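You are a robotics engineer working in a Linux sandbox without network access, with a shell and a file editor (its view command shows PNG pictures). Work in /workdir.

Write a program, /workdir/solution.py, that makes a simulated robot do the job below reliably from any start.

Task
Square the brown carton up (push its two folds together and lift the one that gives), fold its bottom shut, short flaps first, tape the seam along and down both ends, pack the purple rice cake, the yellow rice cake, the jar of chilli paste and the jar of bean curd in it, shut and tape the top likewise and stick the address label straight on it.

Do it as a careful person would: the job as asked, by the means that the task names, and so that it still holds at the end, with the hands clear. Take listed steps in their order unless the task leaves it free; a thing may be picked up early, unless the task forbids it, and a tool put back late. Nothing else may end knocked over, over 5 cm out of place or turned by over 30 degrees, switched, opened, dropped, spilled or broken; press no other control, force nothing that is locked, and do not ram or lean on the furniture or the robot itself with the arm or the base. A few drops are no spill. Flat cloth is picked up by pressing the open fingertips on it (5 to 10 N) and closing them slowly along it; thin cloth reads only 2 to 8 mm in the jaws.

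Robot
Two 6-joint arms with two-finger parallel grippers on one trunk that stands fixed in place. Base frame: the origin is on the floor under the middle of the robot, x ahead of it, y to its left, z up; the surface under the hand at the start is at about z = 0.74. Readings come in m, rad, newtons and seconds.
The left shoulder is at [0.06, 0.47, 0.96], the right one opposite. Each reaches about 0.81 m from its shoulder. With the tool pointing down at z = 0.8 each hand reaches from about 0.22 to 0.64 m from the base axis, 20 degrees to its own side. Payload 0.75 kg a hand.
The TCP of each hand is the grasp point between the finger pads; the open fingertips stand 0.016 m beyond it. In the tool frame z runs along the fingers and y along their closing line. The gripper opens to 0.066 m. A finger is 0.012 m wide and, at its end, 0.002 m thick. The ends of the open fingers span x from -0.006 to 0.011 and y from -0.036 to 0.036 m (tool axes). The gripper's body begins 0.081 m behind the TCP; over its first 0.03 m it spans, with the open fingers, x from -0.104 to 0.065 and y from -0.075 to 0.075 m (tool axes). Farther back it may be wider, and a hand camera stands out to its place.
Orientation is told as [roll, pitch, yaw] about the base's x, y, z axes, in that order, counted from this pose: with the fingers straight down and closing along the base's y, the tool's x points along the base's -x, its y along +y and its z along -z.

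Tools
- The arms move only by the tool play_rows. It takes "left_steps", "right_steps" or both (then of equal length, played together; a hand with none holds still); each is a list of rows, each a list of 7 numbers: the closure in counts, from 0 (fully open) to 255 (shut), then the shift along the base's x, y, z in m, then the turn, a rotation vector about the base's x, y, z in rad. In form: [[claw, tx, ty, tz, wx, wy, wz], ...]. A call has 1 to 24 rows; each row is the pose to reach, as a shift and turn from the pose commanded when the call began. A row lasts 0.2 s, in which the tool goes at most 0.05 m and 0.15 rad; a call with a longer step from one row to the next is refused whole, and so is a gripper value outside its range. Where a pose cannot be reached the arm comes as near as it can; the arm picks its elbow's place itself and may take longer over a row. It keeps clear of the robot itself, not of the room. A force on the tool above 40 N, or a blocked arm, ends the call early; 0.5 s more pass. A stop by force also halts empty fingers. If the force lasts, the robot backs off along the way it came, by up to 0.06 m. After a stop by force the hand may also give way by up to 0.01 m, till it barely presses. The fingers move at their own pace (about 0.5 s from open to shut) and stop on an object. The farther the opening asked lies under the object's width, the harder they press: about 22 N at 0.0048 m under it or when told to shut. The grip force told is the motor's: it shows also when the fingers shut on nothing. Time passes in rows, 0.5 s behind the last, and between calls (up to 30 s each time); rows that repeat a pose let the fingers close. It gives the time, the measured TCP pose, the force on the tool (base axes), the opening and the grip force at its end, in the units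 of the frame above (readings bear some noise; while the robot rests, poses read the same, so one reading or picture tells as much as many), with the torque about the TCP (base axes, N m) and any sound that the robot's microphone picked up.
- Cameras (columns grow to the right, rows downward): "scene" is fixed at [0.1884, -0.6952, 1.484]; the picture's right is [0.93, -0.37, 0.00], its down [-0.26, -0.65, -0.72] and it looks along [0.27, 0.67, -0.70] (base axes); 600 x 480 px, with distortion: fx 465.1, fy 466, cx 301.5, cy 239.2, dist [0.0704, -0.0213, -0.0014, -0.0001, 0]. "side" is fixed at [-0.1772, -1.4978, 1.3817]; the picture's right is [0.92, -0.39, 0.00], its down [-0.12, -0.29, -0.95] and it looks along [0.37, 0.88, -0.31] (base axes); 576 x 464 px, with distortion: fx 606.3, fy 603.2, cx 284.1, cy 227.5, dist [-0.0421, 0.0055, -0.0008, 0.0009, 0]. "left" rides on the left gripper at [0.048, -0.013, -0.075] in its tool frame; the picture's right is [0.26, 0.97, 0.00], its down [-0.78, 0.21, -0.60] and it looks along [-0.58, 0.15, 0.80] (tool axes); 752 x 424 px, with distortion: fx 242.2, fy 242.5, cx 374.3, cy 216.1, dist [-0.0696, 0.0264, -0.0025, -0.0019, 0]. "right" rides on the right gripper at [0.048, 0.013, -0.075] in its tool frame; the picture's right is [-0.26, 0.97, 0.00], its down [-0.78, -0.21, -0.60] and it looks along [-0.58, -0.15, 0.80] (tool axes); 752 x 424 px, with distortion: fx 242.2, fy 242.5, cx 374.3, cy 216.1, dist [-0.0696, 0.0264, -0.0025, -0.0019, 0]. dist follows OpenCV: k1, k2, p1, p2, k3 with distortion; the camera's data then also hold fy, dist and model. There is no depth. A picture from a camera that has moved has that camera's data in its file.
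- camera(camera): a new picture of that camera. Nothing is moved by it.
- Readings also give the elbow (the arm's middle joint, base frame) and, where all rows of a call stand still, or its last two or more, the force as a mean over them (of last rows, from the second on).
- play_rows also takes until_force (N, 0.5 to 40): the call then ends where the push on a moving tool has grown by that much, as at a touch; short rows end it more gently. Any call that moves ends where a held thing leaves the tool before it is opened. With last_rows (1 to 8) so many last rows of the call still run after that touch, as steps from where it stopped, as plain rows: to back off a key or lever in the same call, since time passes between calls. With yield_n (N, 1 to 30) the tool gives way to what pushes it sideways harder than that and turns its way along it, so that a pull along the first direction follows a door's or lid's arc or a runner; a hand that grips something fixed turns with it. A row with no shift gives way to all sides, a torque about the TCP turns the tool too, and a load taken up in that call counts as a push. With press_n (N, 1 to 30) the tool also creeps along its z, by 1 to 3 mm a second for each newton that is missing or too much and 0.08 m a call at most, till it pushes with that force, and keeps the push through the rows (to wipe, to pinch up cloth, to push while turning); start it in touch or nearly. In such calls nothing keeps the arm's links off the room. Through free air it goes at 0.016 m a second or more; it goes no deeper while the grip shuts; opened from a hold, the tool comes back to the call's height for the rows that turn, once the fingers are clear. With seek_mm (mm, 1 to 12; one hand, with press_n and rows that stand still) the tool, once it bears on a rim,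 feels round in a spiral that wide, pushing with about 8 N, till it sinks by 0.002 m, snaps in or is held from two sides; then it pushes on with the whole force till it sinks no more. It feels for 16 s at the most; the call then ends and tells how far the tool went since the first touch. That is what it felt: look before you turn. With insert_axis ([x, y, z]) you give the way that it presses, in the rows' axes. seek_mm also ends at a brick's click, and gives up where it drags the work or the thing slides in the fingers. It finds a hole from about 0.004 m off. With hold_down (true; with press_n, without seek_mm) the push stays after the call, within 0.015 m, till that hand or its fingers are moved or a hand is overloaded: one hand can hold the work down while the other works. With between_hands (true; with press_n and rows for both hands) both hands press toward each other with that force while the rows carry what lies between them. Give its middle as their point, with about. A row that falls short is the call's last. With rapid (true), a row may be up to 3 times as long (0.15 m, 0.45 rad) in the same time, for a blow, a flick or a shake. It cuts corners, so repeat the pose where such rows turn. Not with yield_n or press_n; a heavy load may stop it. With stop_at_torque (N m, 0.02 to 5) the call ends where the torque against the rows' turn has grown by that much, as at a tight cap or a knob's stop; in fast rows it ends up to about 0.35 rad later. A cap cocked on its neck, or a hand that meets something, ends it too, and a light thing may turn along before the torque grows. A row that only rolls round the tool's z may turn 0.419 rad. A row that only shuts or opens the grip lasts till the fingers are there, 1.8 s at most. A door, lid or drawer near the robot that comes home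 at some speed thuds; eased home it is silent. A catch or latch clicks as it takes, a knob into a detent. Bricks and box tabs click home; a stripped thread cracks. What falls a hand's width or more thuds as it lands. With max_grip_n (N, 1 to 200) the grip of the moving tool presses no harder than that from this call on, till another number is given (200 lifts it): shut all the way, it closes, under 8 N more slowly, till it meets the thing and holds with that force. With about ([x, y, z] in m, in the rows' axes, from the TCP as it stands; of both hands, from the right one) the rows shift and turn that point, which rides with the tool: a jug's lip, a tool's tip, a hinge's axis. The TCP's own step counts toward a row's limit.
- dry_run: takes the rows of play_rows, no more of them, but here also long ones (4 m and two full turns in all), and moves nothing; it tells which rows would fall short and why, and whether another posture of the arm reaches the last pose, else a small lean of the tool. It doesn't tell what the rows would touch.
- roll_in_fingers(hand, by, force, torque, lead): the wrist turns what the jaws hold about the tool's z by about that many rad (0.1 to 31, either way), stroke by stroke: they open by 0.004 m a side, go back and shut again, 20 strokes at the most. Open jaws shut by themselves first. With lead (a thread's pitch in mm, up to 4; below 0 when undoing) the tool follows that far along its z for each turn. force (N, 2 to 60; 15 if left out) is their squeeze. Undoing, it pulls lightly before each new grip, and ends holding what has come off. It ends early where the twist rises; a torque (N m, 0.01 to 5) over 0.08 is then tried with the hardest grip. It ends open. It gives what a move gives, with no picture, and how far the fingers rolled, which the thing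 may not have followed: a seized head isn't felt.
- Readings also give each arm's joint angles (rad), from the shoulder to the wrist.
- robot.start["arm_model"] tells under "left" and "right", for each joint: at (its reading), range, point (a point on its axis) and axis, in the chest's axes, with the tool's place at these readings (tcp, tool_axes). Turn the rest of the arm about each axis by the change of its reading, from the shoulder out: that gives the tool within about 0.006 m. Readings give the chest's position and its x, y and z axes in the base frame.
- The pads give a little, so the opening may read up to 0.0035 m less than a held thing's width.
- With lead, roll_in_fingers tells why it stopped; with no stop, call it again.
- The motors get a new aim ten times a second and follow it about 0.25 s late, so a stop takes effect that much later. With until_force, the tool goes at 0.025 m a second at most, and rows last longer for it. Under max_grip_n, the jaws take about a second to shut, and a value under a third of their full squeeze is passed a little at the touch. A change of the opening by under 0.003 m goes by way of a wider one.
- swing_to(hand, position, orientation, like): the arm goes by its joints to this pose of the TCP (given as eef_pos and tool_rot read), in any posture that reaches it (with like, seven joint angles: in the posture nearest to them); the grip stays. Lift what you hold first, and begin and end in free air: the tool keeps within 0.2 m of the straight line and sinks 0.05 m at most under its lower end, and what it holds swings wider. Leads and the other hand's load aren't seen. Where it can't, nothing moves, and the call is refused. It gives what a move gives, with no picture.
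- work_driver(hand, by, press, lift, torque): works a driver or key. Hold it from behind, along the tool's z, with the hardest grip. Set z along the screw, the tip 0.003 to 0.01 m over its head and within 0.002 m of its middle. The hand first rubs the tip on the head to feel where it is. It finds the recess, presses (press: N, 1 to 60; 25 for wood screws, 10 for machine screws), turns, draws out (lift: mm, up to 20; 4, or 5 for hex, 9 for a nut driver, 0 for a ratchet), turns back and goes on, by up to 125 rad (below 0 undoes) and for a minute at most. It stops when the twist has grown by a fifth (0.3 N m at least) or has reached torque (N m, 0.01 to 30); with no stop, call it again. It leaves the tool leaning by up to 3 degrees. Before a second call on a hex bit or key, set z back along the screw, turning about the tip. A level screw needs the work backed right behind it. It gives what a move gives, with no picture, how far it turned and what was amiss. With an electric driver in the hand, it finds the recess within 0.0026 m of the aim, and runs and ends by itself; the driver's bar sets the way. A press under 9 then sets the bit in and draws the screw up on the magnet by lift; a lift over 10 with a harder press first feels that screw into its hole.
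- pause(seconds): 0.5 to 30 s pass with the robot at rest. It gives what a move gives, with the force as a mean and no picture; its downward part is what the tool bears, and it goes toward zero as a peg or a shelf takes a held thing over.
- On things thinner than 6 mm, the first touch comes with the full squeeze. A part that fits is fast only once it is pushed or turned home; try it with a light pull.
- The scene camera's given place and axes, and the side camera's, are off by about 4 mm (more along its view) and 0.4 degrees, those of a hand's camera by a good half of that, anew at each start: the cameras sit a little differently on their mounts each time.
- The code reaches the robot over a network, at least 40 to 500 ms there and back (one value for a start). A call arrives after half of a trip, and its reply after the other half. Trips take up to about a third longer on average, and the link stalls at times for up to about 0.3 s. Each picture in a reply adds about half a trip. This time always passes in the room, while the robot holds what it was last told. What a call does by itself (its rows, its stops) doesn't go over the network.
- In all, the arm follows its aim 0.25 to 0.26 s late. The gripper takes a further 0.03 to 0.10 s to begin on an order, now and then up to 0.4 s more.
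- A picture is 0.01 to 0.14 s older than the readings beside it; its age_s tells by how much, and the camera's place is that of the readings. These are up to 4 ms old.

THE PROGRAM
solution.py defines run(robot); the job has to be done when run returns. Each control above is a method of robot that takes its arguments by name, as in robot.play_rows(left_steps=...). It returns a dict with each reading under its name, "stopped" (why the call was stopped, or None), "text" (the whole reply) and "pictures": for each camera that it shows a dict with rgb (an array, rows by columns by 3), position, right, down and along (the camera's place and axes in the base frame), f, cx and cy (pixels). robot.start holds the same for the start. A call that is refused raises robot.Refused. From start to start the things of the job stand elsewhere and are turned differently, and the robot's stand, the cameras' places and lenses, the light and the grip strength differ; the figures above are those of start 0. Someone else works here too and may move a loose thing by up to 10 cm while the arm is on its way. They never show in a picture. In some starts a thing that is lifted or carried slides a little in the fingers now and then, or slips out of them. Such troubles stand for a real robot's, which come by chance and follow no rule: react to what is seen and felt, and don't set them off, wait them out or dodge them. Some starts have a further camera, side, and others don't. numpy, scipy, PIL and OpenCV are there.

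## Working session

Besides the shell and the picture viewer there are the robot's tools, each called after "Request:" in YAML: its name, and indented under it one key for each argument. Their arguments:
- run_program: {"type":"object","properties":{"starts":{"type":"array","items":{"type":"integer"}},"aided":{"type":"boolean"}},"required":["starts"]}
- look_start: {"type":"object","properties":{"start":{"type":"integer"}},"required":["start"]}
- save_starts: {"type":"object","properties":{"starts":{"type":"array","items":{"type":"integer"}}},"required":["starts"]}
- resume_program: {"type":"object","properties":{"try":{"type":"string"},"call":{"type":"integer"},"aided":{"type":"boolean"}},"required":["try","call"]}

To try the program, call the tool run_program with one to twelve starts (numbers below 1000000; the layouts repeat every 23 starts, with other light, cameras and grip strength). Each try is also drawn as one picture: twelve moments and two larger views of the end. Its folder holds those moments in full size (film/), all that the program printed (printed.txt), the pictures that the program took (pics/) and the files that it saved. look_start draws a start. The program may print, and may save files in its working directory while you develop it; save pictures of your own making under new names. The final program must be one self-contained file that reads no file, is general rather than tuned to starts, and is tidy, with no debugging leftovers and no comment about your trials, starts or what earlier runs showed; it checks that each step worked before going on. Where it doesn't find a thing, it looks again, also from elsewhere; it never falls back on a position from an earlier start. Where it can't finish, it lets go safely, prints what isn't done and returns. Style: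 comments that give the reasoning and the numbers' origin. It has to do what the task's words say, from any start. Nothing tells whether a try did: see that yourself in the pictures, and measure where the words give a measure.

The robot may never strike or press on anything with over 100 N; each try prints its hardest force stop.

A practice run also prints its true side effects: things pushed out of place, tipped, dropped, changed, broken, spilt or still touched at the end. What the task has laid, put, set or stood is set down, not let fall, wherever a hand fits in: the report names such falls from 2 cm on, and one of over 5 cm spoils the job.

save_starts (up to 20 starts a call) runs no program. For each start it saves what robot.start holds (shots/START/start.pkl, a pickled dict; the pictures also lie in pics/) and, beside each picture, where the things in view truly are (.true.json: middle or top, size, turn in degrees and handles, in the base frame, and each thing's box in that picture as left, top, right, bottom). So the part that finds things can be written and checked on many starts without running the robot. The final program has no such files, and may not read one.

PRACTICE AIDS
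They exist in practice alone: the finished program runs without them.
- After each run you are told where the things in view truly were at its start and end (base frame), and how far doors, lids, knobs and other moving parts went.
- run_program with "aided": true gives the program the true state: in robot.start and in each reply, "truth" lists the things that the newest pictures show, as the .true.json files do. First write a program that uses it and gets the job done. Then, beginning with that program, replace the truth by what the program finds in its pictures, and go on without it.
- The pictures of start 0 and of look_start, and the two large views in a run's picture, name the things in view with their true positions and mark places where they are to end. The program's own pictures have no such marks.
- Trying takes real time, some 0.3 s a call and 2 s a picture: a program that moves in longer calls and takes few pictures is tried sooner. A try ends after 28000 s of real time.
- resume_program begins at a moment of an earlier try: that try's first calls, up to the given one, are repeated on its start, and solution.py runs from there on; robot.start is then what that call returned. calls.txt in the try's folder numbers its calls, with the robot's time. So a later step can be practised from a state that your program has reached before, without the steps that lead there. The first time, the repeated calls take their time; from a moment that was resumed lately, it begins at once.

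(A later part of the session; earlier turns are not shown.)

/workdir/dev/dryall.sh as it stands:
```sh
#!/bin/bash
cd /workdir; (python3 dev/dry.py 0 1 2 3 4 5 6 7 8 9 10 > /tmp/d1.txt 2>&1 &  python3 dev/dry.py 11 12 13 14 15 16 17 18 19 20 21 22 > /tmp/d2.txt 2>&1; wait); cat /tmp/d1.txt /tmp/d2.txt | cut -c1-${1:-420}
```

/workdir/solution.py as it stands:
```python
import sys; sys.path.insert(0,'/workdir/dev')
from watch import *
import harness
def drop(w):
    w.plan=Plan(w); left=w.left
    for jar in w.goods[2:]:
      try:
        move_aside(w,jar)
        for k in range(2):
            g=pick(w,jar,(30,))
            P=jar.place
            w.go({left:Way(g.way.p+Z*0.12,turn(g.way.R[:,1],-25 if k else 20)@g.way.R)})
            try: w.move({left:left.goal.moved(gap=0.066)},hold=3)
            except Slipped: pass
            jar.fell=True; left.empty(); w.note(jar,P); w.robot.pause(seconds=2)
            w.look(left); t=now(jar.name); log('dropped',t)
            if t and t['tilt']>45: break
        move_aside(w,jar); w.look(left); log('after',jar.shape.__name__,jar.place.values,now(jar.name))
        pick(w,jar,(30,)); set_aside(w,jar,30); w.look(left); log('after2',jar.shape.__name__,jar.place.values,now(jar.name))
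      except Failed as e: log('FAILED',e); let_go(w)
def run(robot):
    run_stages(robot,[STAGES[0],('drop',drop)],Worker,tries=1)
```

```bash
cd /workdir && cp dev/stub.py solution.py && cat dev/stub.py && (JOLT=1 dev/dryall.sh > /tmp/dry.log 2>&1 &) ; cat src/eyes.py
```

```text
import sys; sys.path.insert(0,'/workdir/dev')
from watch import *
def run(robot):
    watch()
    run_stages(robot,STAGES,Worker)
from motion import *

# ---------------------------------------------------------------- finding things

CELL = 0.004
GRID = np.stack(np.meshgrid(np.arange(0.05, 0.95, CELL), np.arange(-0.8, 0.7, CELL), TABLE, indexing="ij"), -1)[:, :, 0]


def oblong(length, width, u0=0.0, v0=0.0, hollow=None):
    """A region in a thing's own axes; with `hollow` only a rim of that width."""
    def region(u, v):
        depth = np.minimum(length / 2 - np.abs(u - u0), width / 2 - np.abs(v - v0))
        return (depth > 0) & (depth < (hollow or 1))
    return region


def ring(inner, outer, u0=0.0, v0=0.0):
    return lambda u, v: np.abs(np.hypot(u - u0, v - v0) - (inner + outer) / 2) <= (outer - inner) / 2


class Thing:
    """Something on the table: what it looks like and where it was last seen.

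    Its patches (colours, height, region, weight) serve the search; its outline, in `colours`
    against what is `behind` it, serves the fit."""

    def __init__(self, name, shape, colours, patches, yaws=(0,), convex=True, behind=(GREEN,), face=None):
        self.name, self.shape, self.colours, self.patches, self.yaws = name, shape, colours, patches, yaws
        self.convex, self.behind, self.face = convex, behind, face or shape
        self.place, self.fell = None, False

    def search(self, views, others=(), within=None):
        """The place at which the patches best match the pictures laid over the table, if any does.

        A pixel counts for a patch where it has the patch's colour, and against it where the table shows."""
        free = [~view.silhouette(others, 2) if others else True for view in views]
        maps = []
        for colours, height, _, _ in self.patches:
            votes = np.array([view.sample((view.shows(*colours) & clear) * 1 - (view.shows(GREEN) & (GREEN not in colours)),
                                          GRID + Z * height) for view, clear in zip(views, free)])
            voters = len(views) if GREEN in colours else np.maximum(np.abs(votes).sum(axis=0), 1)
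            maps.append((votes.sum(axis=0) / voters).astype(np.float32))
        near = np.linalg.norm(GRID - self.place.centre, axis=2) < within if within else True
        steps = np.arange(-66, 67) * CELL
        offsets = np.stack(np.meshgrid(steps, steps, 0.0, indexing="ij"), -1)[:, :, 0]
        best, place = 0.0, None
        for yaw in self.yaws:
            u, v, _ = np.moveaxis(offsets @ turn(Z, yaw), -1, 0)
            scores = []
            for evidence, (_, _, region, weight) in zip(maps, self.patches):
                kernel = region(u, v).astype(np.float32)
                scores.append(cv2.filter2D(evidence, -1, kernel / kernel.sum(), borderType=cv2.BORDER_CONSTANT) * weight)
            # The first patch has to be there: at least a quarter of it.
            score = np.where(near & (scores[0] > 0.25 * self.patches[0][3]), sum(scores), 0)
            if score.max() > best:
                best, place = score.max(), Place(*GRID.reshape(-1, 3)[score.argmax(), :2], yaw)
        return place

    def fit(self, views, place, others=(), trusted=None):
        outlines = outlines_of(views, self.face(place), self.colours, others, self.convex, self.behind)
        return Fit(lambda *values: self.face(Place(*values)), place.values, (0.02, 0.02, 15), outlines, trusted)


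def outlines_of(views, parts, colours, others=(), convex=False, behind=(GREEN,), slack=0.015):
    """In each picture the border of the coloured pieces that lie mostly where the parts are expected."""
    outlines = []
    for view in views:
        distance = np.linalg.norm(np.vstack(parts).mean(axis=0) - view.position)
        expected = view.silhouette(parts, slack * view.f / distance)
        mask = view.shows(*colours) & ~(view.silhouette(others, 2) if others else np.False_)
        # Closing joins across creases and gaps; opening takes off the fringes of other things.
        pieces = [piece for piece in blobs(grow(grow(grow(grow(mask, -1), 3), -4), 2), 25)
                  if (piece & expected).sum() > 0.6 * piece.sum()]
        if pieces:
            mask = grow(np.any(pieces, axis=0), 1) & mask | np.any(pieces, axis=0)
            if convex:
                hull = cv2.convexHull(np.argwhere(mask)[:, ::-1].astype(np.int32))
                mask = cv2.fillConvexPoly(np.zeros(mask.shape, np.uint8), hull, 1) > 0
            outlines.append(view.outline(mask, behind))
    return outlines


def flap_ends_in(views, parts):
    """In each picture the cut edges on large pieces of card near where the ends of the carton's flaps are expected."""
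    edges = []
    for view in views:
        distance = np.linalg.norm(np.vstack(parts).mean(axis=0) - view.position)
        card = np.any(blobs(grow(grow(grow(view.shows(BROWN, ORANGE), 2), -8), 6), 1500), axis=0)
        within = card & view.silhouette([flap[1::2] for flap in parts[1:]], 0.04 * view.f / distance)
        if within.any():
            edges.append(view.cut_edges(within))
    return edges


def contrast_along(view, place, height, reach, slant):
    """The contrast on lines along a carton, 0.001 m apart and up to `reach` to either side; and the lines' points."""
    contrast = cv2.GaussianBlur(np.hypot(*np.gradient(view.light)), (0, 0), 1.5)
    u, v = np.meshgrid(np.linspace(-0.115, 0.035, 60), np.arange(-reach, reach + 0.0005, 0.001))
    points = place.centre + np.stack([u, v + slant * (u + 0.08), 0 * u + height], axis=-1) @ place.axes.T
    return np.median(view.sample(contrast, points), axis=1), points


def seam_in(view, aligned, place, height):
    """The line where the long flaps meet, as an outline; it is empty if the line doesn't stand out."""
    lines, points = max((contrast_along(aligned, place, height, 0.012, slant) for slant in np.linspace(-0.06, 0.06, 13)),
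                        key=lambda found: found[0].max())
    pixels = aligned.project(points[lines.argmax()])[:None if lines.max() > 2.5 * np.median(lines) else 0]
    return view, pixels, np.ones(len(pixels), bool)


def cake(name, colour):
    """A band of print runs round its middle, so the ends count most."""
    return Thing(name, cake_shape, (colour,), [((colour,), 0.022, oblong(0.112, 0.04), 0.5),
                                               ((colour,), 0.022, oblong(0.026, 0.036, 0.043), 0.5),
                                               ((colour,), 0.022, oblong(0.026, 0.036, -0.043), 0.5),
                                               ((GREEN,), 0.015, oblong(0.16, 0.09, hollow=0.012), 0.3)], range(-90, 90, 10))


class Jar(Thing):
    """It stands, unless it has fallen from the fingers."""

    def __init__(self, name, colour):
        super().__init__(name, jar_shape, (colour,), [((colour,), JAR_HEIGHT, ring(0, 0.021), 1),
                                                      ((GREEN,), JAR_HEIGHT, ring(0.03, 0.04), 0.5)])

    def fit(self, views, place, others=(), trusted=None):
        fits = []
        for self.face, yaw in [(jar_shape, 0)] + [(lying_jar_shape, yaw) for yaw in range(0, 180, 45) if self.fell]:
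            fit = super().fit(views, place.moved(yaw=yaw), others, trusted)
            fits.append((fit.agreement + 0.04 * (self.face is jar_shape), self.face, fit))
        _, self.face, fit = max(fits, key=lambda entry: entry[0])
        self.shape = self.face
        return fit


def things_of_the_job():
    """In the order of the search: what is found first hides its colours from the later ones."""
    return [
        Thing("flat carton", flat_shape, (BROWN,), [((BROWN,), 0.012, oblong(0.4, 0.27), 1),
                                                    ((GREEN,), 0.005, oblong(0.46, 0.33, hollow=0.02), 0.5)],
              range(-135, -44, 5)),
        Thing("tape gun", gun_shape, (RED, ORANGE), [((ORANGE,), 0.053, ring(0.04, 0.053, *ROLL[:2]), 1),
                                                     ((RED,), 0.053, ring(0, 0.034, *ROLL[:2]), 1),
                                                     ((RED,), 0.04, oblong(0.125, 0.018, *HANDLE[:2]), 1)],
              range(-180, 180, 6), convex=False),
        cake("purple rice cake", PURPLE), cake("yellow rice cake", YELLOW),
        Jar("jar of chilli paste", RED), Jar("jar of bean curd", YELLOW),
        Thing("leaflet", leaflet_shape, (), [((LIGHT,), 0.015, oblong(0.03, 0.39, 0.02), 1),
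                                             ((GREEN,), 0, oblong(0.03, 0.41, -0.02), 1),
                                             ((CREAM, BROWN), 0.13, oblong(0.08, 0.39, 0.08), 3)], range(-40, 41, 4)),
        Thing("label feeder", feeder_shape, (LIGHT,), [((LIGHT,), FEEDER[2], oblong(0.108, 0.07), 1),
                                                       ((DARK,), FEEDER[2], oblong(0.115, 0.108, 0.026, hollow=0.014), 1),
                                                       ((GREEN,), 0.04, oblong(0.23, 0.2, 0.015, hollow=0.02), 0.7)],
              range(-60, 61, 6), convex=False, behind=(GREEN, DARK), face=label_shape)]


class Carton:
    """The squared carton: its place, the height of its rim, the angles of its upper flaps and how far it is out of square."""

    def __init__(self, place, rim):
        self.place, self.rim, self.short, self.long, self.skew = place, rim, (0, 0), (0, 0), 0.0

    def shape(self, x, y, yaw, skew, *angles):
        place = Place(x, y, yaw)
        return [points + np.outer(place.local(points)[:, 1], place.u) * np.radians(skew)
                for points in carton_shape(place, self.rim, angles[:2], angles[2:])]

    @property
    def values(self):
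        return vec(*self.place.values, self.skew, *self.short, *self.long)

    def at(self, u=0.0, v=0.0, z=0.0):
        """A point counted from the middle of the rim."""
        return self.place.at(u, v, self.rim + z)


class Worker(Robot):
    """The robot with its cameras and what it knows of the things."""

    def __init__(self, robot):
        super().__init__(robot)
        self.casts = {name: colour_cast(picture["rgb"]) for name, picture in robot.start["pictures"].items()}
        self.scene_error = np.zeros(6)
        self.things = {thing.name: thing for thing in things_of_the_job()}
        self.flat, self.gun, *_, self.leaflet, self.feeder = self.things.values()
        self.goods = [thing for name, thing in self.things.items() if "cake" in name or "jar" in name]
        self.table = self.plan = self.tube = self.carton = None

    def view(self, name, arm=None):
        return View(self.robot.camera(camera=name)["pictures"][name], self.casts[name], arm)

    def look(self, *arms):
        """Pictures from the scene camera and from these hands."""
        return [self.view("scene").corrected(self.scene_error)] + [self.view(arm.name, arm) for arm in arms]

    def gaze(self, arm, target, toward, pitch, distance):
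        """A way point from which the hand's camera has the target in the clear strip beside the fingers.

        The hand leans by `pitch` toward the level direction, or further if it has no room like that."""
        toward = unit(toward * vec(1, 1, 0))
        point = vec(0.048, -0.013 * arm.side, -0.075) + vec(-0.3, 0.12 * arm.side, 1) * (distance + 0.075)
        ways = [Way(target, frame(lean(toward, pitch + more), -toward), point, gap=FULL_OPENING) for more in (0, 7, -7, 14, 21, 28)]
        return max(ways, key=lambda way: min(self.room.room_for(arm, [way]), 0.03))

    def alike(self, thing):
        """The parts of other things that could be mistaken for this one."""
        colours = set(thing.patches[0][0] + thing.colours) if thing.colours else {BROWN}
        return [part for other in self.things.values() if other is not thing and other.place
                and colours & set(other.colours) for part in other.shape(other.place)]

    def find(self, thing, views, within=None, trusted=None):
        """Search the pictures for the thing and fit its outline. Returns the fit, or None if it doesn't show."""
        others = self.alike(thing)
        place = thing.search(views, others, within)
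        if place is None:
            return None
        if thing.colours:
            fit = thing.fit(views, place, others, trusted)
            # The yellow jar can pass for a cake's end; the true cake then is the next best match and has the longer outline.
            if thing.name == "yellow rice cake" and not within:
                second = thing.search(views, others + thing.shape(place)) or place
                fit = max(fit, thing.fit(views, second, others, trusted), key=lambda fit: fit.support * fit.agreement ** 2)
            if fit.support < 25 or fit.agreement < (0.82 if thing.shape is jar_shape else 0.5):
                return None
            place = Place(*fit.values)
        self.note(thing, place)
        return fit if thing.colours else True

    def survey(self):
        """Look over the table, from further poses until everything has been found."""
        views = [View(self.robot.start["pictures"]["scene"], self.casts["scene"])]
        for count, (x, y, pitch, yaw) in enumerate(((0.27, 0.16, -3, -15), (0.33, 0.37, -3, -20), (0.42, 0.25, -12, 0),
                                                    (0.3, 0.15, 10, 30), (0.4, 0.45, 15, -45))):
            self.travel({arm: Way(vec(x, y * arm.side, 1.13), turn(Z, yaw * arm.side) @ turn(Y, -pitch) @ DOWN, gap=FULL_OPENING)
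                         for arm in self.arms})
            views += [self.view(arm.name, arm) for arm in self.arms]
            views += [self.view("scene")] if count % 2 else []
            fit = count and self.find(self.flat, views)
            if not fit:
                continue
            # The large carton shows how each camera is off, so the small things agree between the pictures.
            aligned = [fit.corrected(view) for view in views]
            self.scene_error = fit.errors.get("scene", self.scene_error)
            for thing in self.things.values():
                if thing is not self.flat:
                    self.note(thing, None)
            missing = [thing.name for thing in self.things.values() if thing is not self.flat and not self.find(thing, aligned)]
            if set(missing) <= {"leaflet"}:
                green = blobs(grow(np.any([view.sample(view.shows(GREEN), GRID, False) for view in aligned], axis=0), -2), 1000)
                self.table = ConvexHull(GRID[np.any(green, axis=0)][:, :2]).equations
                return
        raise Failed("not everything was found on the table")

    def on_table(self, points):
        """How far the outermost point lies within the table's edge."""
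        return -(points[:, :2] @ self.table[:, :2].T + self.table[:, 2]).max()

    def find_again(self, thing, arm):
        """Look for a thing that is not where it was: round its last place first, then over the whole table."""
        for x, y, within in ((*thing.place.centre[:2], 0.18), (0.4, 0.3 * arm.side, None), (0.55, 0.1 * arm.side, None),
                             (0.3, 0.05 * arm.side, None)):
            target = vec(np.clip(x, 0.3, 0.58), y, TABLE)
            self.travel({arm: self.gaze(arm, target, target - arm.shoulder, 5, 0.3)})
            if self.find(thing, self.look(arm), within):
                return
        raise Failed("the %s is nowhere to be seen" % thing.name)

    def stand_back(self, target):
        """Both hands go where their cameras see the target from either side; returns the pictures."""
        self.travel({arm: self.gaze(arm, target, X * 0.5 - Y * arm.side, 20, 0.27) for arm in self.arms})
        return self.look(*self.arms)

    def rest(self, *arms):
        self.travel({arm: Way(vec(0.3, 0.4 * arm.side, 1.08), DOWN, gap=FULL_OPENING) for arm in arms})

    def best_fit(self, views, shape, guesses, spread, flap_ends=False):
        """The best fit of a shape of the carton from these guesses; if none serves, from wherever card shows."""
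        gun = gun_shape(self.gun.place) if self.gun.place else ()

        def fit_from(start):
            parts = shape(*start)
            return Fit(shape, start, spread, outlines_of(views, parts, (BROWN, ORANGE), gun) + (flap_ends_in(views, parts) if flap_ends else []))

        # Wherever it has got to, it stands where no picture shows the table.
        votes = sum(view.sample(view.shows(BROWN) * 1 - view.shows(GREEN) * 2, GRID + Z * 0.06) for view in views)
        depth = cv2.GaussianBlur(np.maximum(votes, 0).astype(np.float32) ** 5, (0, 0), 0.06 / CELL)
        seen = GRID.reshape(-1, 3)[depth.argmax(), :2] - guesses[0][:2]
        fits = []
        for (dx, dy), turned in [((0, 0), 0)] + [(seen, turned) for turned in (0, 20, -20, 40, -40, 60, -60, 80, -80)]:
            fits += [fit_from(vec(x + dx, y + dy, yaw + turned, *rest)) for x, y, yaw, *rest in guesses]
            best = max(fits, key=lambda fit: fit.support * fit.agreement)
            if best.support > 60 and best.agreement > 0.72:
                break
        # A fit that has come far began with the wrong outlines, so it is done again from there.
        before = guesses[0]
        for _ in range(3):
            if not Place(*best.values[:3]).near(Place(*before[:3]), 0.015, 5):
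                before = best.values
                best = max(best, fit_from(vec(*before[:3], *guesses[0][3:])), fit_from(before), key=lambda fit: fit.support * fit.agreement)
        return best

    def fit_carton(self, *model):
        """The same for a shape that the carton is known to have."""
        fit = self.best_fit(*model)
        if fit.support < 40 or fit.agreement < 0.6:
            raise Failed("the carton does not look as it should")
        self.room.put("carton", fit.parts)
        return fit

    def expect(self, **changes):
        """Take note of what has been done to the carton."""
        vars(self.carton).update(changes)
        self.room.put("carton", self.carton.shape(*self.carton.values))

    def fit_on_carton(self, views, shape, spread, outline, behind=(GREEN,), seam_views=()):
        """Fit a thing together with the shut carton, whose outline and seam show how the cameras are off.

        shape(place, *values) gives the thing's parts for a place of the carton, and outline(parts, carton's parts)
        its outlines. Returns the values, or None if the thing doesn't show."""
        height = self.carton.rim + BOARD / 2

        def both(x, y, yaw, *values):
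            place = Place(x, y, yaw)
            return [place.box((LENGTH, WIDTH / 2, 0.001), v=WIDTH / 4, z=height - 0.001), *carton_shape(place, height), *shape(place, *values)]

        def chosen(outlines, which):
            return [(*outline[:3], lambda parts: parts[which]) for outline in outlines]

        guess, seams = vec(*self.carton.place.values, *np.zeros(len(spread))), []
        parts = both(*guess)
        for _ in range(2):
            carton = chosen(outlines_of(views, parts[1:2], (BROWN, ORANGE), parts[2:], behind=behind), slice(1, 2))
            thing = chosen(outline(parts[2:], parts[1:2]), slice(2, None))
            fit = Fit(both, guess, (0.008, 0.008, 3, *spread), thing + carton + seams)
            parts, place = fit.parts, Place(*fit.values[:3])
            seams = chosen([seam_in(view, fit.corrected(view), place, height) for view in seam_views], slice(1))
        if fit.support < 120 or fit.agreeing[:sum(len(outline[1]) for outline in thing)].sum() < 40:
            return None
        self.expect(place=place)
        return fit.values[3:]

    def see_carton(self, views=None, long=()):
        """Measure the carton's place and flaps; without pictures given, from poses that suit.

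        `long` lists pairs of angles at which the long flaps may stand, if that is in doubt."""
        carton = self.carton
        if views is None:
            views = self.stand_back(carton.at(z=-0.02))
        if long:
            fit = self.fit_carton(views, carton.shape, [(*carton.values[:6], *angles) for angles in long], (0.02, 0.02, 5, 3) + (0.1,) * 4)
            carton.place, carton.long = Place(*fit.values[:3]), fit.values[6:]
        # Flaps that lie level hardly show in the outline, so they are left as they are.
        fit = self.fit_carton(views, carton.shape, [carton.values], (0.02, 0.02, 5, 3, *np.where(carton.values[4:] > 80, 0.1, 8)), min(carton.long) < 80)
        carton.place, carton.skew, carton.short, carton.long = Place(*fit.values[:3]), fit.values[3], fit.values[4:6], fit.values[6:]
```

```bash
cd /workdir && cat src/goods.py src/job.py src/pack.py; cat dev/harness.py dev/stages.py
```

```text
from eyes import *

# ---------------------------------------------------------------- where the work is done


def beside_the_folds(w, flat, height=0.0):
    """Fingertips that stand ready to squeeze the flat carton from both sides."""
    return {arm: Way(flat.at(-arm.side * (FLAT[0] / 2 + 0.012), 0, height), frame(lean(inward, tilt), -inward), TOE, gap=0.03)
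            for arm, tilt in zip(w.arms, (6, 15)) for inward in [flat.u * arm.side]}


class Plan:
    """The carton's places during the job.

    They lie where both arms reach with bent wrists, and as far to the right as the feeder demands.
    For taping the seam runs at a slant, so that the gun passes the arms' plate at its near end."""

    def __init__(self, w):
        feeder, neighbours = feeder_shape(w.feeder.place), Room()
        fixed = [part for thing in (w.feeder, w.gun, w.leaflet) if thing.place for part in thing.shape(thing.place)]
        neighbours.put("fixed", fixed)
        self.gun = None

        def first_clear(places, margin):
            gaps = [min(separation([place.box((LENGTH, WIDTH, UPSIDE_DOWN))], feeder), margin) for place in places]
            return places[int(np.argmax(gaps))]

        def flat_fits(place):
            """Both hands have to get in beside the folds; apart from that, the usual place is best."""
            gaps = [neighbours.room_for(arm, [arm.eased(way)]) for arm, way in beside_the_folds(w, place).items()]
            unusual = np.linalg.norm((place.values - (0.445, -0.13, -90)) * (2, 1, 0.006))
            return min(*gaps, separation(flat_shape(place), fixed) - 0.005, 0.011) - 0.05 * unusual

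        shifts = np.arange(0, 0.071, 0.005)
        self.flat = max(itertools.starmap(Place, itertools.product((0.42, 0.432, 0.445), np.arange(-0.22, -0.07, 0.0075), (-100, -95, -90, -85))),
                        key=flat_fits)
        self.squared = first_clear([Place(0.437, -0.12 - shift, -90) for shift in shifts], 0.135)
        self.standing = first_clear([Place(0.39, -0.08 - shift, -90) for shift in shifts], 0.06)
        self.taping = first_clear([Place(0.382 - shift / 5, -0.07 - shift, -31 - 50 * shift) for shift in shifts], 0.05)
        self.packing = first_clear([Place(0.4 - shift / 5, -0.025 - shift, -32 - 100 * shift) for shift in shifts], 0.035)

    def kept_free(self, flat):
        """The space that the carton and the left hand beside it need, the flat carton's way included."""
        return [np.vstack(flat_shape(flat) + flat_shape(self.flat)), self.flat.box((0.08, 0.09, 0.1), u=-FLAT[0] / 2),
                self.squared.box((0.24, 0.12, 0.1), u=-LENGTH / 2), self.standing.box((LENGTH + 0.04, WIDTH + 0.04, 0.1)),
                *(place.box((LENGTH + 0.04, WIDTH + 0.05, 0.1)) for place in (self.taping, self.packing))]


# ---------------------------------------------------------------- the goods

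def is_round(thing):
    return thing.shape is jar_shape


def grasp_height(thing):
    return {jar_shape: 0.04, lying_jar_shape: JAR_RADIUS, cake_shape: 0.021}[thing.shape]


class Grasp:
    """The left hand's fingers astride one of the goods, leaning by `pitch` toward the heading `yaw`."""

    def __init__(self, thing, place, yaw, pitch):
        self.yaw, self.pitch = yaw, pitch
        toward = turn(Z, yaw) @ X
        # A cake is held beyond its middle, so that the hand stays clear of the carton's near end.
        at = place.at(z=grasp_height(thing)) + toward * 0.012 * (thing.shape is cake_shape)
        self.way = Way(at, frame(lean(toward, pitch), -toward), gap=FULL_OPENING)

    def back(self, distance):
        return self.way.moved(-self.way.R[:, 2] * distance, gap=FULL_OPENING)


def packing_pitch(thing):
    """The lean that lets the hand's body pass over the carton's flaps while the thing stands level in it."""
    return 30 if isinstance(thing, Jar) else 15


def best_grasp(w, room, thing, place, pitches):
    """The grasp with the most room round the hand, and that room."""
    outward = heading(place.centre - w.left.shoulder)
    best = (-np.inf, None, -1.0)
    for pitch in pitches:
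        for yaw in outward + np.arange(-120, 121, 10) if is_round(thing) else (place.yaw, place.yaw + 180):
            grasp = Grasp(thing, place, yaw, pitch)
            ways = [grasp.back(distance) for distance in (0, 0.03, 0.07)] + [grasp.way.moved(Z * 0.05)]
            clear = room.room_for(w.left, ways, [thing.name])
            score = min(clear, 0.015) - 1e-5 * abs(wrap(yaw - outward)) - 1e-4 * abs(pitch - pitches[0])
            best = max(best, (score, grasp, clear), key=lambda entry: entry[0])
    return best[1:]


def room_when_packed(w, thing, place):
    """The room round the hand that takes the thing from this place when the carton stands open."""
    room = w.room.plus("carton", carton_shape(w.plan.packing, UPRIGHT, (0, 0), (-30, -30)))
    for gone in (w.flat, *w.goods[:w.goods.index(thing)]):
        room.drop(gone.name)
    return best_grasp(w, room, thing, place, (packing_pitch(thing),))[1]


def pick(w, thing, pitches):
    """Take one of the goods, after a last look from just in front of it. Returns the grasp."""
    left = w.left
    for count in range(5):
        planned, shape = thing.place, thing.shape
        grasp, clear = best_grasp(w, w.room, thing, planned, pitches)
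        # The hand's model is some millimetres too large; after a second look a tight grasp is tried too.
        if clear < (-0.012 if count else -0.004):
            w.find_again(thing, left)
            continue
        w.travel({left: grasp.back(0.07)})
        if not w.find(thing, [w.view("left", left)], 0.05, left):
            w.find_again(thing, left)
            continue
        if thing.shape is not shape or not thing.place.near(planned, 0.025, 180 if is_round(thing) else 15):
            continue
        turned = 0 if is_round(thing) else wrap(thing.place.yaw - planned.yaw, 180)
        grasp = Grasp(thing, thing.place, grasp.yaw + turned, grasp.pitch)
        w.go({left: grasp.back(0.05)}, within=0.002)
        if w.move({left: grasp.way}, step=0.015) and left.behind() @ grasp.way.R[:, 2] < 0.01:
            w.grip(left, 0.0)
            if 0.042 < left.width < 0.058:
                points = (thing.shape(thing.place)[0][::3] - grasp.way.p) @ grasp.way.R
                left.carry(thing, 2.2, points.mean(axis=0), points)
                w.room.drop(thing.name)
                w.go({left: grasp.way.moved(Z * 0.05)}, step=0.02)
                return grasp
            w.grip(left, FULL_OPENING)
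        w.go({left: grasp.back(0.07)})
    raise Failed("the %s could not be gripped" % thing.name)


def free_spot(w, thing, pitch):
    """A place on the table, out of the way, from which the thing can be packed later; and the grasp there."""
    busy = w.plan.kept_free(w.flat.place or w.plan.flat)
    others = [part for other in (*w.goods, w.feeder) if other is not thing and other.place for part in other.shape(other.place)]
    crowd = Room().plus("others", others).plus("work", busy)
    spots = []
    for x, y, yaw in itertools.product(np.arange(0.3, 0.65, 0.02), np.arange(0.14, 0.62, 0.02), (0,) if is_round(thing) else range(-90, 90, 30)):
        place = Place(x, y, yaw)
        points = thing.shape(place)[0]
        if w.on_table(points) > 0.03:
            spots.append((min(crowd.distances(points).min(), 0.045) - 0.03 * np.hypot(x - 0.42, y - 0.3), place))
    for _, place in sorted(spots, key=lambda spot: -spot[0])[:300]:
        grasp, clear = best_grasp(w, w.room, thing, place, (pitch,))
        if clear > 0.012 and room_when_packed(w, thing, place) > 0.018:
            return place, grasp
    raise Failed("there is no room to set the %s down" % thing.name)


def set_aside(w, thing, pitch):
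    """Set what the left hand holds down on a free spot."""
    left = w.left
    place, grasp = free_spot(w, thing, pitch)
    w.travel({left: grasp.way.moved(Z * 0.05)}, pace=0.7)
    w.move({left: grasp.way.moved(-Z * 0.001)}, step=0.012)
    left.empty()
    w.grip(left, FULL_OPENING)
    w.note(thing, place)
    w.go({left: grasp.back(0.07)})


def move_aside(w, thing):
    first = packing_pitch(thing)
    set_aside(w, thing, pick(w, thing, (first, 15, 0, -15, -30, 40, 50, 60)).pitch)


def clear_the_place(w):
    """Goods that would be in the carton's way, or out of reach beside it, go further left; the freest first."""
    w.plan = w.plan or Plan(w)
    busy = w.plan.kept_free(w.flat.place)
    for _ in range(2 * len(w.goods)):
        in_the_way = [thing for thing in w.goods if separation(thing.shape(thing.place), busy) < 0.008
                      or room_when_packed(w, thing, thing.place) < 0.008]
        if not in_the_way:
            return
        move_aside(w, max(in_the_way, key=lambda thing: best_grasp(w, w.room, thing, thing.place, (15, -15))[1]))
    raise Failed("the goods could not be cleared away")
from label import *

# ---------------------------------------------------------------- the job

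STEPS = [("finding the things", Worker.survey), ("clearing the place", clear_the_place),
         ("squaring the carton up", square_up), ("standing it on its top", stand_on_its_top),
         ("folding the bottom", fold_bottom), ("taping the bottom", tape_shut), ("turning it over", turn_over),
         ("packing", pack), ("folding the top", fold_top), ("taping the top", tape_shut), ("sticking the label on", stick_label)]
TRIES = 6


def let_go(w):
    """Draw both hands back and set down what they hold."""
    w.withdraw()
    for _ in range(2):
        try:
            if w.left.held:
                set_aside(w, w.left.held, packing_pitch(w.left.held))
            if w.right.held:
                put_gun_back(w)
            return
        except (Failed, w.robot.Refused):
            w.withdraw()


def attempt(w, name, step):
    """Each step begins with a look at how things are, so after a trouble it is simply begun anew."""
    for _ in range(TRIES):
        try:
            step(w)
            return True
        except (Failed, w.robot.Refused) as trouble:
            print("Trouble with %s: %s." % (name, trouble))
            let_go(w)
    return False


def run(robot):
    w = Worker(robot)
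    for number, (name, step) in enumerate(STEPS):
        if not attempt(w, name, step):
            print("Not done: %s." % ", ".join(name for name, _ in STEPS[number:]))
            return
    print("The carton is packed, taped and labelled.")
from fold import *

# ---------------------------------------------------------------- packing


def put_in(w, thing, side):
    """Cakes lie side by side at the near end, jars stand at the far end; `side` is -1 or 1."""
    left, place = w.left, w.carton.place
    u, pitch = place.u, packing_pitch(thing)
    # The hand turns or rolls a little, which keeps its rail in the middle of the opening.
    if isinstance(thing, Jar):
        R, at, slant = turn(u, side * 7) @ turn(Z, side * 20) @ frame(lean(u, pitch), -u), place.at(0.068, side * 0.031, grasp_height(thing) + 0.009), 0.025
    else:
        R, at, slant = turn(u, side * 13) @ frame(lean(u, pitch), -u), place.at(-0.03, side * 0.029, 0.033), 0
    over = Way(place.at(-0.02, 0, 0.245), frame(lean(u, 26), -u))
    entry, low = Way(at - u * slant + Z * 0.12, R), Way(at - u * slant * 0.4 + Z * 0.04, R)
    w.travel({left: over}, pace=0.7)
    w.go({left: entry}, within=0.003)
    w.move({left: [low, Way(at, R)]}, step=0.01)
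    if left.behind()[2] < -0.02:
        w.go({left: [entry, over]}, step=0.02)
        raise Failed("the %s does not go down into the carton" % thing.name)
    left.empty()
    w.grip(left, 0.062)
    thing.place = Place(*at[:2], place.yaw)
    w.move({left: [low, entry, over]}, step=0.02)


def pack(w):
    carton = w.carton

    def packed(thing):
        return np.all(np.abs(carton.place.local(thing.place.centre)[:2]) < (LENGTH / 2, WIDTH / 2))

    if max(carton.long) > -7:
        spread_long_flaps(w)
    w.rest(w.right)
    for thing, side in zip(w.goods, (-1, 1, -1, 1)):
        if not packed(thing):
            pitch = packing_pitch(thing)
            if best_grasp(w, w.room, thing, thing.place, (pitch,))[1] < 0.004:
                move_aside(w, thing)
            pick(w, thing, (pitch,))
            put_in(w, thing, side)
        w.room.drop(thing.name)
    views = w.stand_back(carton.at())
    w.see_carton(views)
    for thing in w.goods:
        if not thing.search(views, w.alike(thing), 0.06) and w.find(thing, views) and not packed(thing):
            raise Failed("the %s lies outside the carton" % thing.name)
"""development harness: logs against the truth, marks for resuming"""
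import sys, os, pickle, traceback, time
sys.path[:0]=['/workdir/src','/workdir/dev']
from eyes import *
import eyes, motion
np.set_printoptions(precision=3, suppress=True, linewidth=200)
class Tap:
    """wraps the robot: keeps the time and the truth"""
    def __init__(s,robot):
        s._r=robot; s.start=robot.start; s.t=robot.start.get('time',0); s.truth={}; s.fresh={}; s.take(robot.start); s.Refused=getattr(robot,'Refused',Exception); s.calls=0
    def take(s,r):
        for t in r.get('truth') or []: k=t['name'].replace('brown carton ',''); s.truth[k]=t; s.fresh[k]=s.t
    def __getattr__(s,name):
        def call(**k):
            r=getattr(s._r,name)(**k); s.t=r.get('time',s.t); s.take(r); s.calls+=1
            if r.get('stopped'): log('!',caller(),r['stopped'][:200])
            for l in r['text'].split('\n'):
                if 'as far as' in l: trace('!',caller(),l[:120])
            return r
        return call
TAP=None
def mm(e): return ','.join('%d'%round(x*1e3) for x in e)
def trace(*a):
    with open('trace.txt','a') as f: print('%4.0f'%TAP.t,*a,file=f)
def log(*a): print('%4.0f'%TAP.t,*a); trace(*a)
def caller():
    f=[f for f in traceback.extract_stack() if ('/src/' in f.filename or 'solution' in f.filename) and 'motion' not in f.filename and f.name[0]!='<'][-1]; return '%s:%d'%(f.name,f.lineno)
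def now(k): return TAP.truth.get(k) if TAP.fresh.get(k,-9)>=TAP.t-0.01 else None
def true_place(name):
    if name=='flat carton':
        t=now('brown carton')
        if not t: return None
        return np.r_[(vec(*t['centre'])+turn(Z,t['yaw'])@X*0.085)[:2],t['yaw']]
    t=now({'tape gun':'red tape gun','label feeder':'address label'}.get(name,name))
    return t and np.r_[t['centre'][:2],t['yaw']+(0 if 'gun' in name else 90)]
def angles(): return ' '.join('%s=%.0f'%(''.join(w[0] for w in k.split()),v['now']) for k,v in sorted(TAP.truth.items()) if 'now' in v and now(k))
def state(w,tag='',to=log,arms=None): to(tag,' | '.join('%s p%s e%s F%s w%.0f'%(a.name[0],','.join('%.1f'%x for x in a.point(a.goal.point)*1e3),mm(-a.behind()),mm(a.force/1e3),a.width*1e3) for a in arms or w.arms))
def save_picture(name,ims,c=3):
    import vis; vis.sheet(ims,c,1,name)
def install():
    find=Worker.find
    def logged_find(w,thing,views,within=None,trusted=None):
        f=find(w,thing,views,within,trusted); t=true_place(thing.name)
        if not f: log('find',thing.name,'NOT FOUND',t)
        else:
            p=thing.place.values
            (log if t is not None and np.linalg.norm(p[:2]-t[:2])>(0.012 if within else 0.035) else trace)('find',thing.name,p.round(2),'' if t is None else 'err %s,%.0f'%(mm(p[:2]-t[:2]),0 if 'jar' in thing.name else wrap(p[2]-t[2],180)),'' if f is True else '%d/%.2f'%(f.support,f.agreement))
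        return f
    Worker.find=logged_find
    fc=Worker.fit_carton
    def logged_fit(w,views,shape,guess,spread,trusted=False):
        try: f=fc(w,views,shape,guess,spread,trusted)
        except Failed: log('carton fit FAILED',guess[0],now('brown carton'),angles()); raise
        t=now('brown carton'); e=''
        if t:
            P=Place(*f.values[:3]); l=P.local(vec(*t['centre'])); e='true u%d v%d yaw%.0f tilt%d'%(l[0]*1e3,(l[1]-np.sign(l[1])*0.085*(t['tilt']>45))*1e3,wrap(t['yaw']-P.yaw,180),t['tilt'])
        (log if f.agreement<0.66 else trace)('carton',f.values[:2],f.values[2:].round(),'%d/%.2f'%(f.support,f.agreement),e,angles()); return f
    Worker.fit_carton=logged_fit
    move=Robot.move
    def logged_move(w,paths,**k):
        try: return move(w,paths,**k)
        finally: state(w,'#%d %s'%(TAP.calls,caller()),trace,list(listed(paths)))
    Robot.move=logged_move
    init=Failed.__init__
    def logged_init(e,*a):
        init(e,*a)
        if 'cannot reach' not in a[0]: log('(%s) %s'%(caller(),a[0]))
    Failed.__init__=logged_init
    route=Room.route
    def logged_route(room,arm,way,*a,**k):
        r=route(room,arm,way,*a,**k)
        if room.miss>0.012: log('route of',arm.name,'short by %.0f mm'%(room.miss*1e3),'in',[f.name for f in traceback.extract_stack()[-6:-2] if f.name not in('<dictcomp>','travel')][-2:])
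        return r
    Room.route=logged_route
VERBOSE=[True]
def run_stages(robot,stages,make,resume=None,until=None,tries=3):
    """stages: [(name,function)]; resume=(run folder, stage name done)"""
    global TAP
    install(); marks={}
    if resume:
        marks=pickle.load(open('/workdir/%s/marks.pkl'%resume[0],'rb')); t,blob=marks[resume[1]]; w=loads(blob)
        TAP=w.robot=Tap(robot); TAP.t,TAP.calls=t; names=[n for n,_ in stages]; stages=stages[names.index(resume[1])+1:]
    else:
        TAP=Tap(robot); w=make(TAP)
    for name,stage in stages:
        import job
        for k in range(tries):
            try: stage(w); break
            except Exception as e:
                log('FAILED in',name,'' if isinstance(e,Failed) and 'cannot reach' not in str(e) else repr(e),*['%s:%d'%(os.path.basename(f.filename)[:-3],f.lineno) for f in traceback.extract_tb(e.__traceback__) if '/src/' in f.filename and 'motion' not in f.filename]); state(w,to=trace)
                w.look(*w.arms); trace(angles())
                if k==tries-1 or not isinstance(e,Failed): return w
                job.let_go(w)
        if name in('tape1','tape2','label','pack'): w.look(*w.arms)
        trace('done',name); print('%s@%d'%(name,TAP.calls),end=' '); marks[name]=((TAP.t,TAP.calls),dumps(w)); pickle.dump(marks,open('marks.pkl','wb'))
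        if name==until: break
    return w
def dumps(w):
    d=dict(w.__dict__); d.pop('robot'); d['things']={k:t.place for k,t in w.things.items()}
    for k in ('flat','gun','feeder','goods','leaflet'): d.pop(k)
    return pickle.dumps(d)
def slim(v): return dict(rgb=v.rgb,position=v.position,axes=v.axes,lens=v.lens,dist=v.dist,pivot=v.pivot,mount=getattr(v.mount,'name','scene'),cast=(chroma(v.rgb)[0]-v.shade)[0,0])
def fat(d,arms={}):
    arm=None if d['mount']=='scene' else arms.setdefault(d['mount'],Arm.__new__(Arm))
    if arm: arm.p=d['pivot']; arm.name=d['mount']
    v=View(dict(rgb=d['rgb'],position=d['position'],right=d['axes'][0],down=d['axes'][1],along=d['axes'][2],f=d['lens'][0,0],fy=d['lens'][1,1],cx=d['lens'][0,2],cy=d['lens'][1,2],dist=d['dist']),d['cast'],arm); v.pivot=d['pivot']; return v
def dump(name,obj): pickle.dump(obj,open('%s_%d.pkl'%(name,TAP.calls),'wb'))
def loads(blob):
    d=pickle.loads(blob); w=Worker.__new__(Worker); places=d.pop('things'); w.__dict__.update(d)
    w.things={t.name:t for t in things_of_the_job()}
    for k,p in places.items(): w.things[k].place=p
    w.flat,w.gun,*_,w.leaflet,w.feeder=w.things.values(); w.goods=[t for n,t in w.things.items() if 'cake' in n or 'jar' in n]
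    return w
def true_gun(w):
    """the gun's true origin and axes from the truth, near to the hand's reading"""
    g=now('red tape gun')
    if not g: return None
    c=vec(*g['centre']); h=vec(*g['handles'][0])-c; G0=w.right.R@frame(lean(X,54),X).T
    def pose(x): return rot(x[:3])@G0@rot(Y*x[3])
    def f(x):
        G=pose(x)
        return np.r_[(G@vec(-0.093,-0.0175,0)-h)/0.0006,(np.degrees(np.arccos(G[2,2]))-g['tilt'])/0.4,wrap(heading(G[:,0])-g['yaw'])*np.hypot(*G[:2,0])/0.4,x[:3]/0.06,x[3]/0.5]
    return c,pose(least_squares(f,np.zeros(4)).x)
def true_carton(w):
    t=now('brown carton'); P=w.carton.place
    if not t: return None
    l=P.local(vec(*t['centre'])); Q=Place(*t['centre'][:2],P.yaw+wrap(t['yaw']-P.yaw,180))
    return Q.moved(v=-np.sign(l[1])*0.085)
def true_roller(w):
    """roller in the true carton's axes from its rim, and the gun's roll/yaw against the carton"""
    g,P=true_gun(w),true_carton(w)
    if g is None or P is None: return None
    a=g[1][:,2]@P.axes
    return P.local(g[0]+g[1]@ROLLER)-Z*w.carton.rim,np.degrees(np.arcsin(a[[0,2]])),round(np.degrees(np.arctan2(g[1][:,0]@P.u,-g[1][2,0])))
from harness import *
from job import *
STAGES=[('survey',Worker.survey),('clear',clear_the_place),('square',square_up),('stand',stand_on_its_top),('bottom',fold_bottom),('tape1',tape_shut),
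        ('over',turn_over),('pack',pack),('top',fold_top),('tape2',tape_shut),('label',stick_label)]
```

```bash
cd /workdir && cat dev/show.py; ls runs/087_start0/pics | tail -40; grep -n "find" runs/087_start0/trace.txt | tail -30
```

```text
#!/usr/bin/env python3
"""show.py RUN_START pattern [n0 n1] [-c classes]: montage of a run's pictures"""
import sys,glob,os; sys.path[:0]=['/workdir/dev']
from vis import *
import argparse
ap=argparse.ArgumentParser(); ap.add_argument('run'); ap.add_argument('n',nargs='*'); ap.add_argument('-c',type=int,default=3); ap.add_argument('-s',type=float,default=0.65); ap.add_argument('-k',action='store_true'); a=ap.parse_args()
d=glob.glob('/workdir/runs/%s'%a.run.replace('_','_start'))[0]; fs=sorted(glob.glob(d+'/pics/*.png'),key=lambda f:int(os.path.basename(f).split('_')[0]))
if not a.n: print(' '.join(os.path.basename(f)[:-4].replace('_left','l').replace('_right','r').replace('_scene','s') for f in fs)); sys.exit()
sel=[]
for n in a.n:
    if ':' in n: sel+=fs[slice(*[int(x) if x else None for x in n.replace('m','-').split(':')])]
    else: sel+=[f for f in fs if int(os.path.basename(f).split('_')[0])==int(n)]
ims=[]
for f in sel:
    name=f.split('_')[-1]; first=[g for g in fs if g.endswith(name)][0]; v=run_view(f,colour_cast(cam.load(first)['rgb']))
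    for k in (False,True)[:1+a.k]:
        im=np.ascontiguousarray(draw(v,classes=k)); cv2.putText(im,os.path.basename(f)[:-4],(4,18),0,0.6,(255,0,255),2); ims.append(im)
sheet(ims,a.c,a.s)
087_left.json
087_left.png
089_left.json
089_left.png
101_left.json
101_left.png
111_scene.json
111_scene.png
112_left.json
112_left.png
114_left.json
114_left.png
116_scene.json
116_scene.png
117_left.json
117_left.png
119_left.json
119_left.png
122_scene.json
122_scene.png
123_left.json
123_left.png
125_left.json
125_left.png
128_scene.json
128_scene.png
129_left.json
129_left.png
131_left.json
131_left.png
134_scene.json
134_scene.png
135_left.json
135_left.png
137_left.json
137_left.png
140_scene.json
140_scene.png
141_left.json
141_left.png
4:   5 find tape gun [ 0.46 -0.47  7.77] err 5,-1,-0 439/0.89
5:   5 find purple rice cake [  0.37   0.14 -13.55] err 4,16,-1 663/1.00
6:   5 find yellow rice cake [0.37 0.23 8.57] err -2,9,1 670/0.97
7:   5 find jar of chilli paste [ 0.34  0.34 -2.5 ] err 4,4,0 244/1.00
8:   5 find jar of bean curd [ 0.54  0.14 -2.25] err 6,20,0 134/1.00
9:   5 find leaflet [ 0.71 -0.17  8.  ]  
10:   5 find label feeder [ 0.61  0.26 22.44] err -9,10,0 436/0.93
13:  20 find jar of chilli paste [0.33 0.34 0.47] err -2,0,0 115/1.00
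26:  35 find jar of chilli paste [0.42 0.34 2.14] err -1,-1,0 133/1.00
38:  50 find jar of chilli paste [0.4  0.36 2.92] err -2,0,0 141/1.00
49:  66 find jar of chilli paste [ 0.43  0.32 -6.52] err -3,0,0 110/1.00
51:  68 find jar of chilli paste [ 0.43  0.32 -1.51] err -2,0,0 134/1.00
63:  81 find jar of chilli paste [ 0.42  0.34 -0.12] err -2,-1,0 131/1.00
74:  95 find jar of bean curd [0.53 0.12 0.24] err 1,0,0 78/1.00
84: 110 find jar of bean curd [ 0.52  0.36 -3.01] err -1,-1,0 59/0.98
93: 123 find jar of bean curd NOT FOUND [  0.444   0.408 147.   ]
94: 126 #98 find_again:263 l p516.5,360.1,737.6 e0,1,-2 F1,-1,-1 w66
95: 126 find jar of bean curd [  0.43   0.41 -28.1 ] err -9,2,0 57/1.00
97: 130 find jar of bean curd NOT FOUND [  0.444   0.408 147.   ]
98: 134 #103 find_again:263 l p434.4,410.0,739.1 e-1,0,-1 F0,1,-2 w66
99: 134 find jar of bean curd [  0.43   0.41 -26.35] err -13,2,0 51/1.00
101: 137 find jar of bean curd NOT FOUND [  0.444   0.408 147.   ]
102: 141 #108 find_again:263 l p431.5,410.3,739.5 e1,0,-1 F1,1,-1 w66
103: 141 find jar of bean curd [  0.43   0.41 -26.64] err -13,2,0 55/1.00
105: 145 find jar of bean curd NOT FOUND [  0.444   0.408 147.   ]
106: 149 #113 find_again:263 l p431.4,410.7,739.6 e1,1,0 F0,0,-1 w66
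107: 149 find jar of bean curd [  0.43   0.41 -26.26] err -13,1,0 53/1.00
109: 153 find jar of bean curd NOT FOUND [  0.444   0.408 147.   ]
110: 157 #118 find_again:263 l p431.9,409.5,741.3 e1,0,1 F0,1,-1 w66
111: 157 find jar of bean curd [  0.43   0.41 -26.14] err -13,3,0 54/1.00
```

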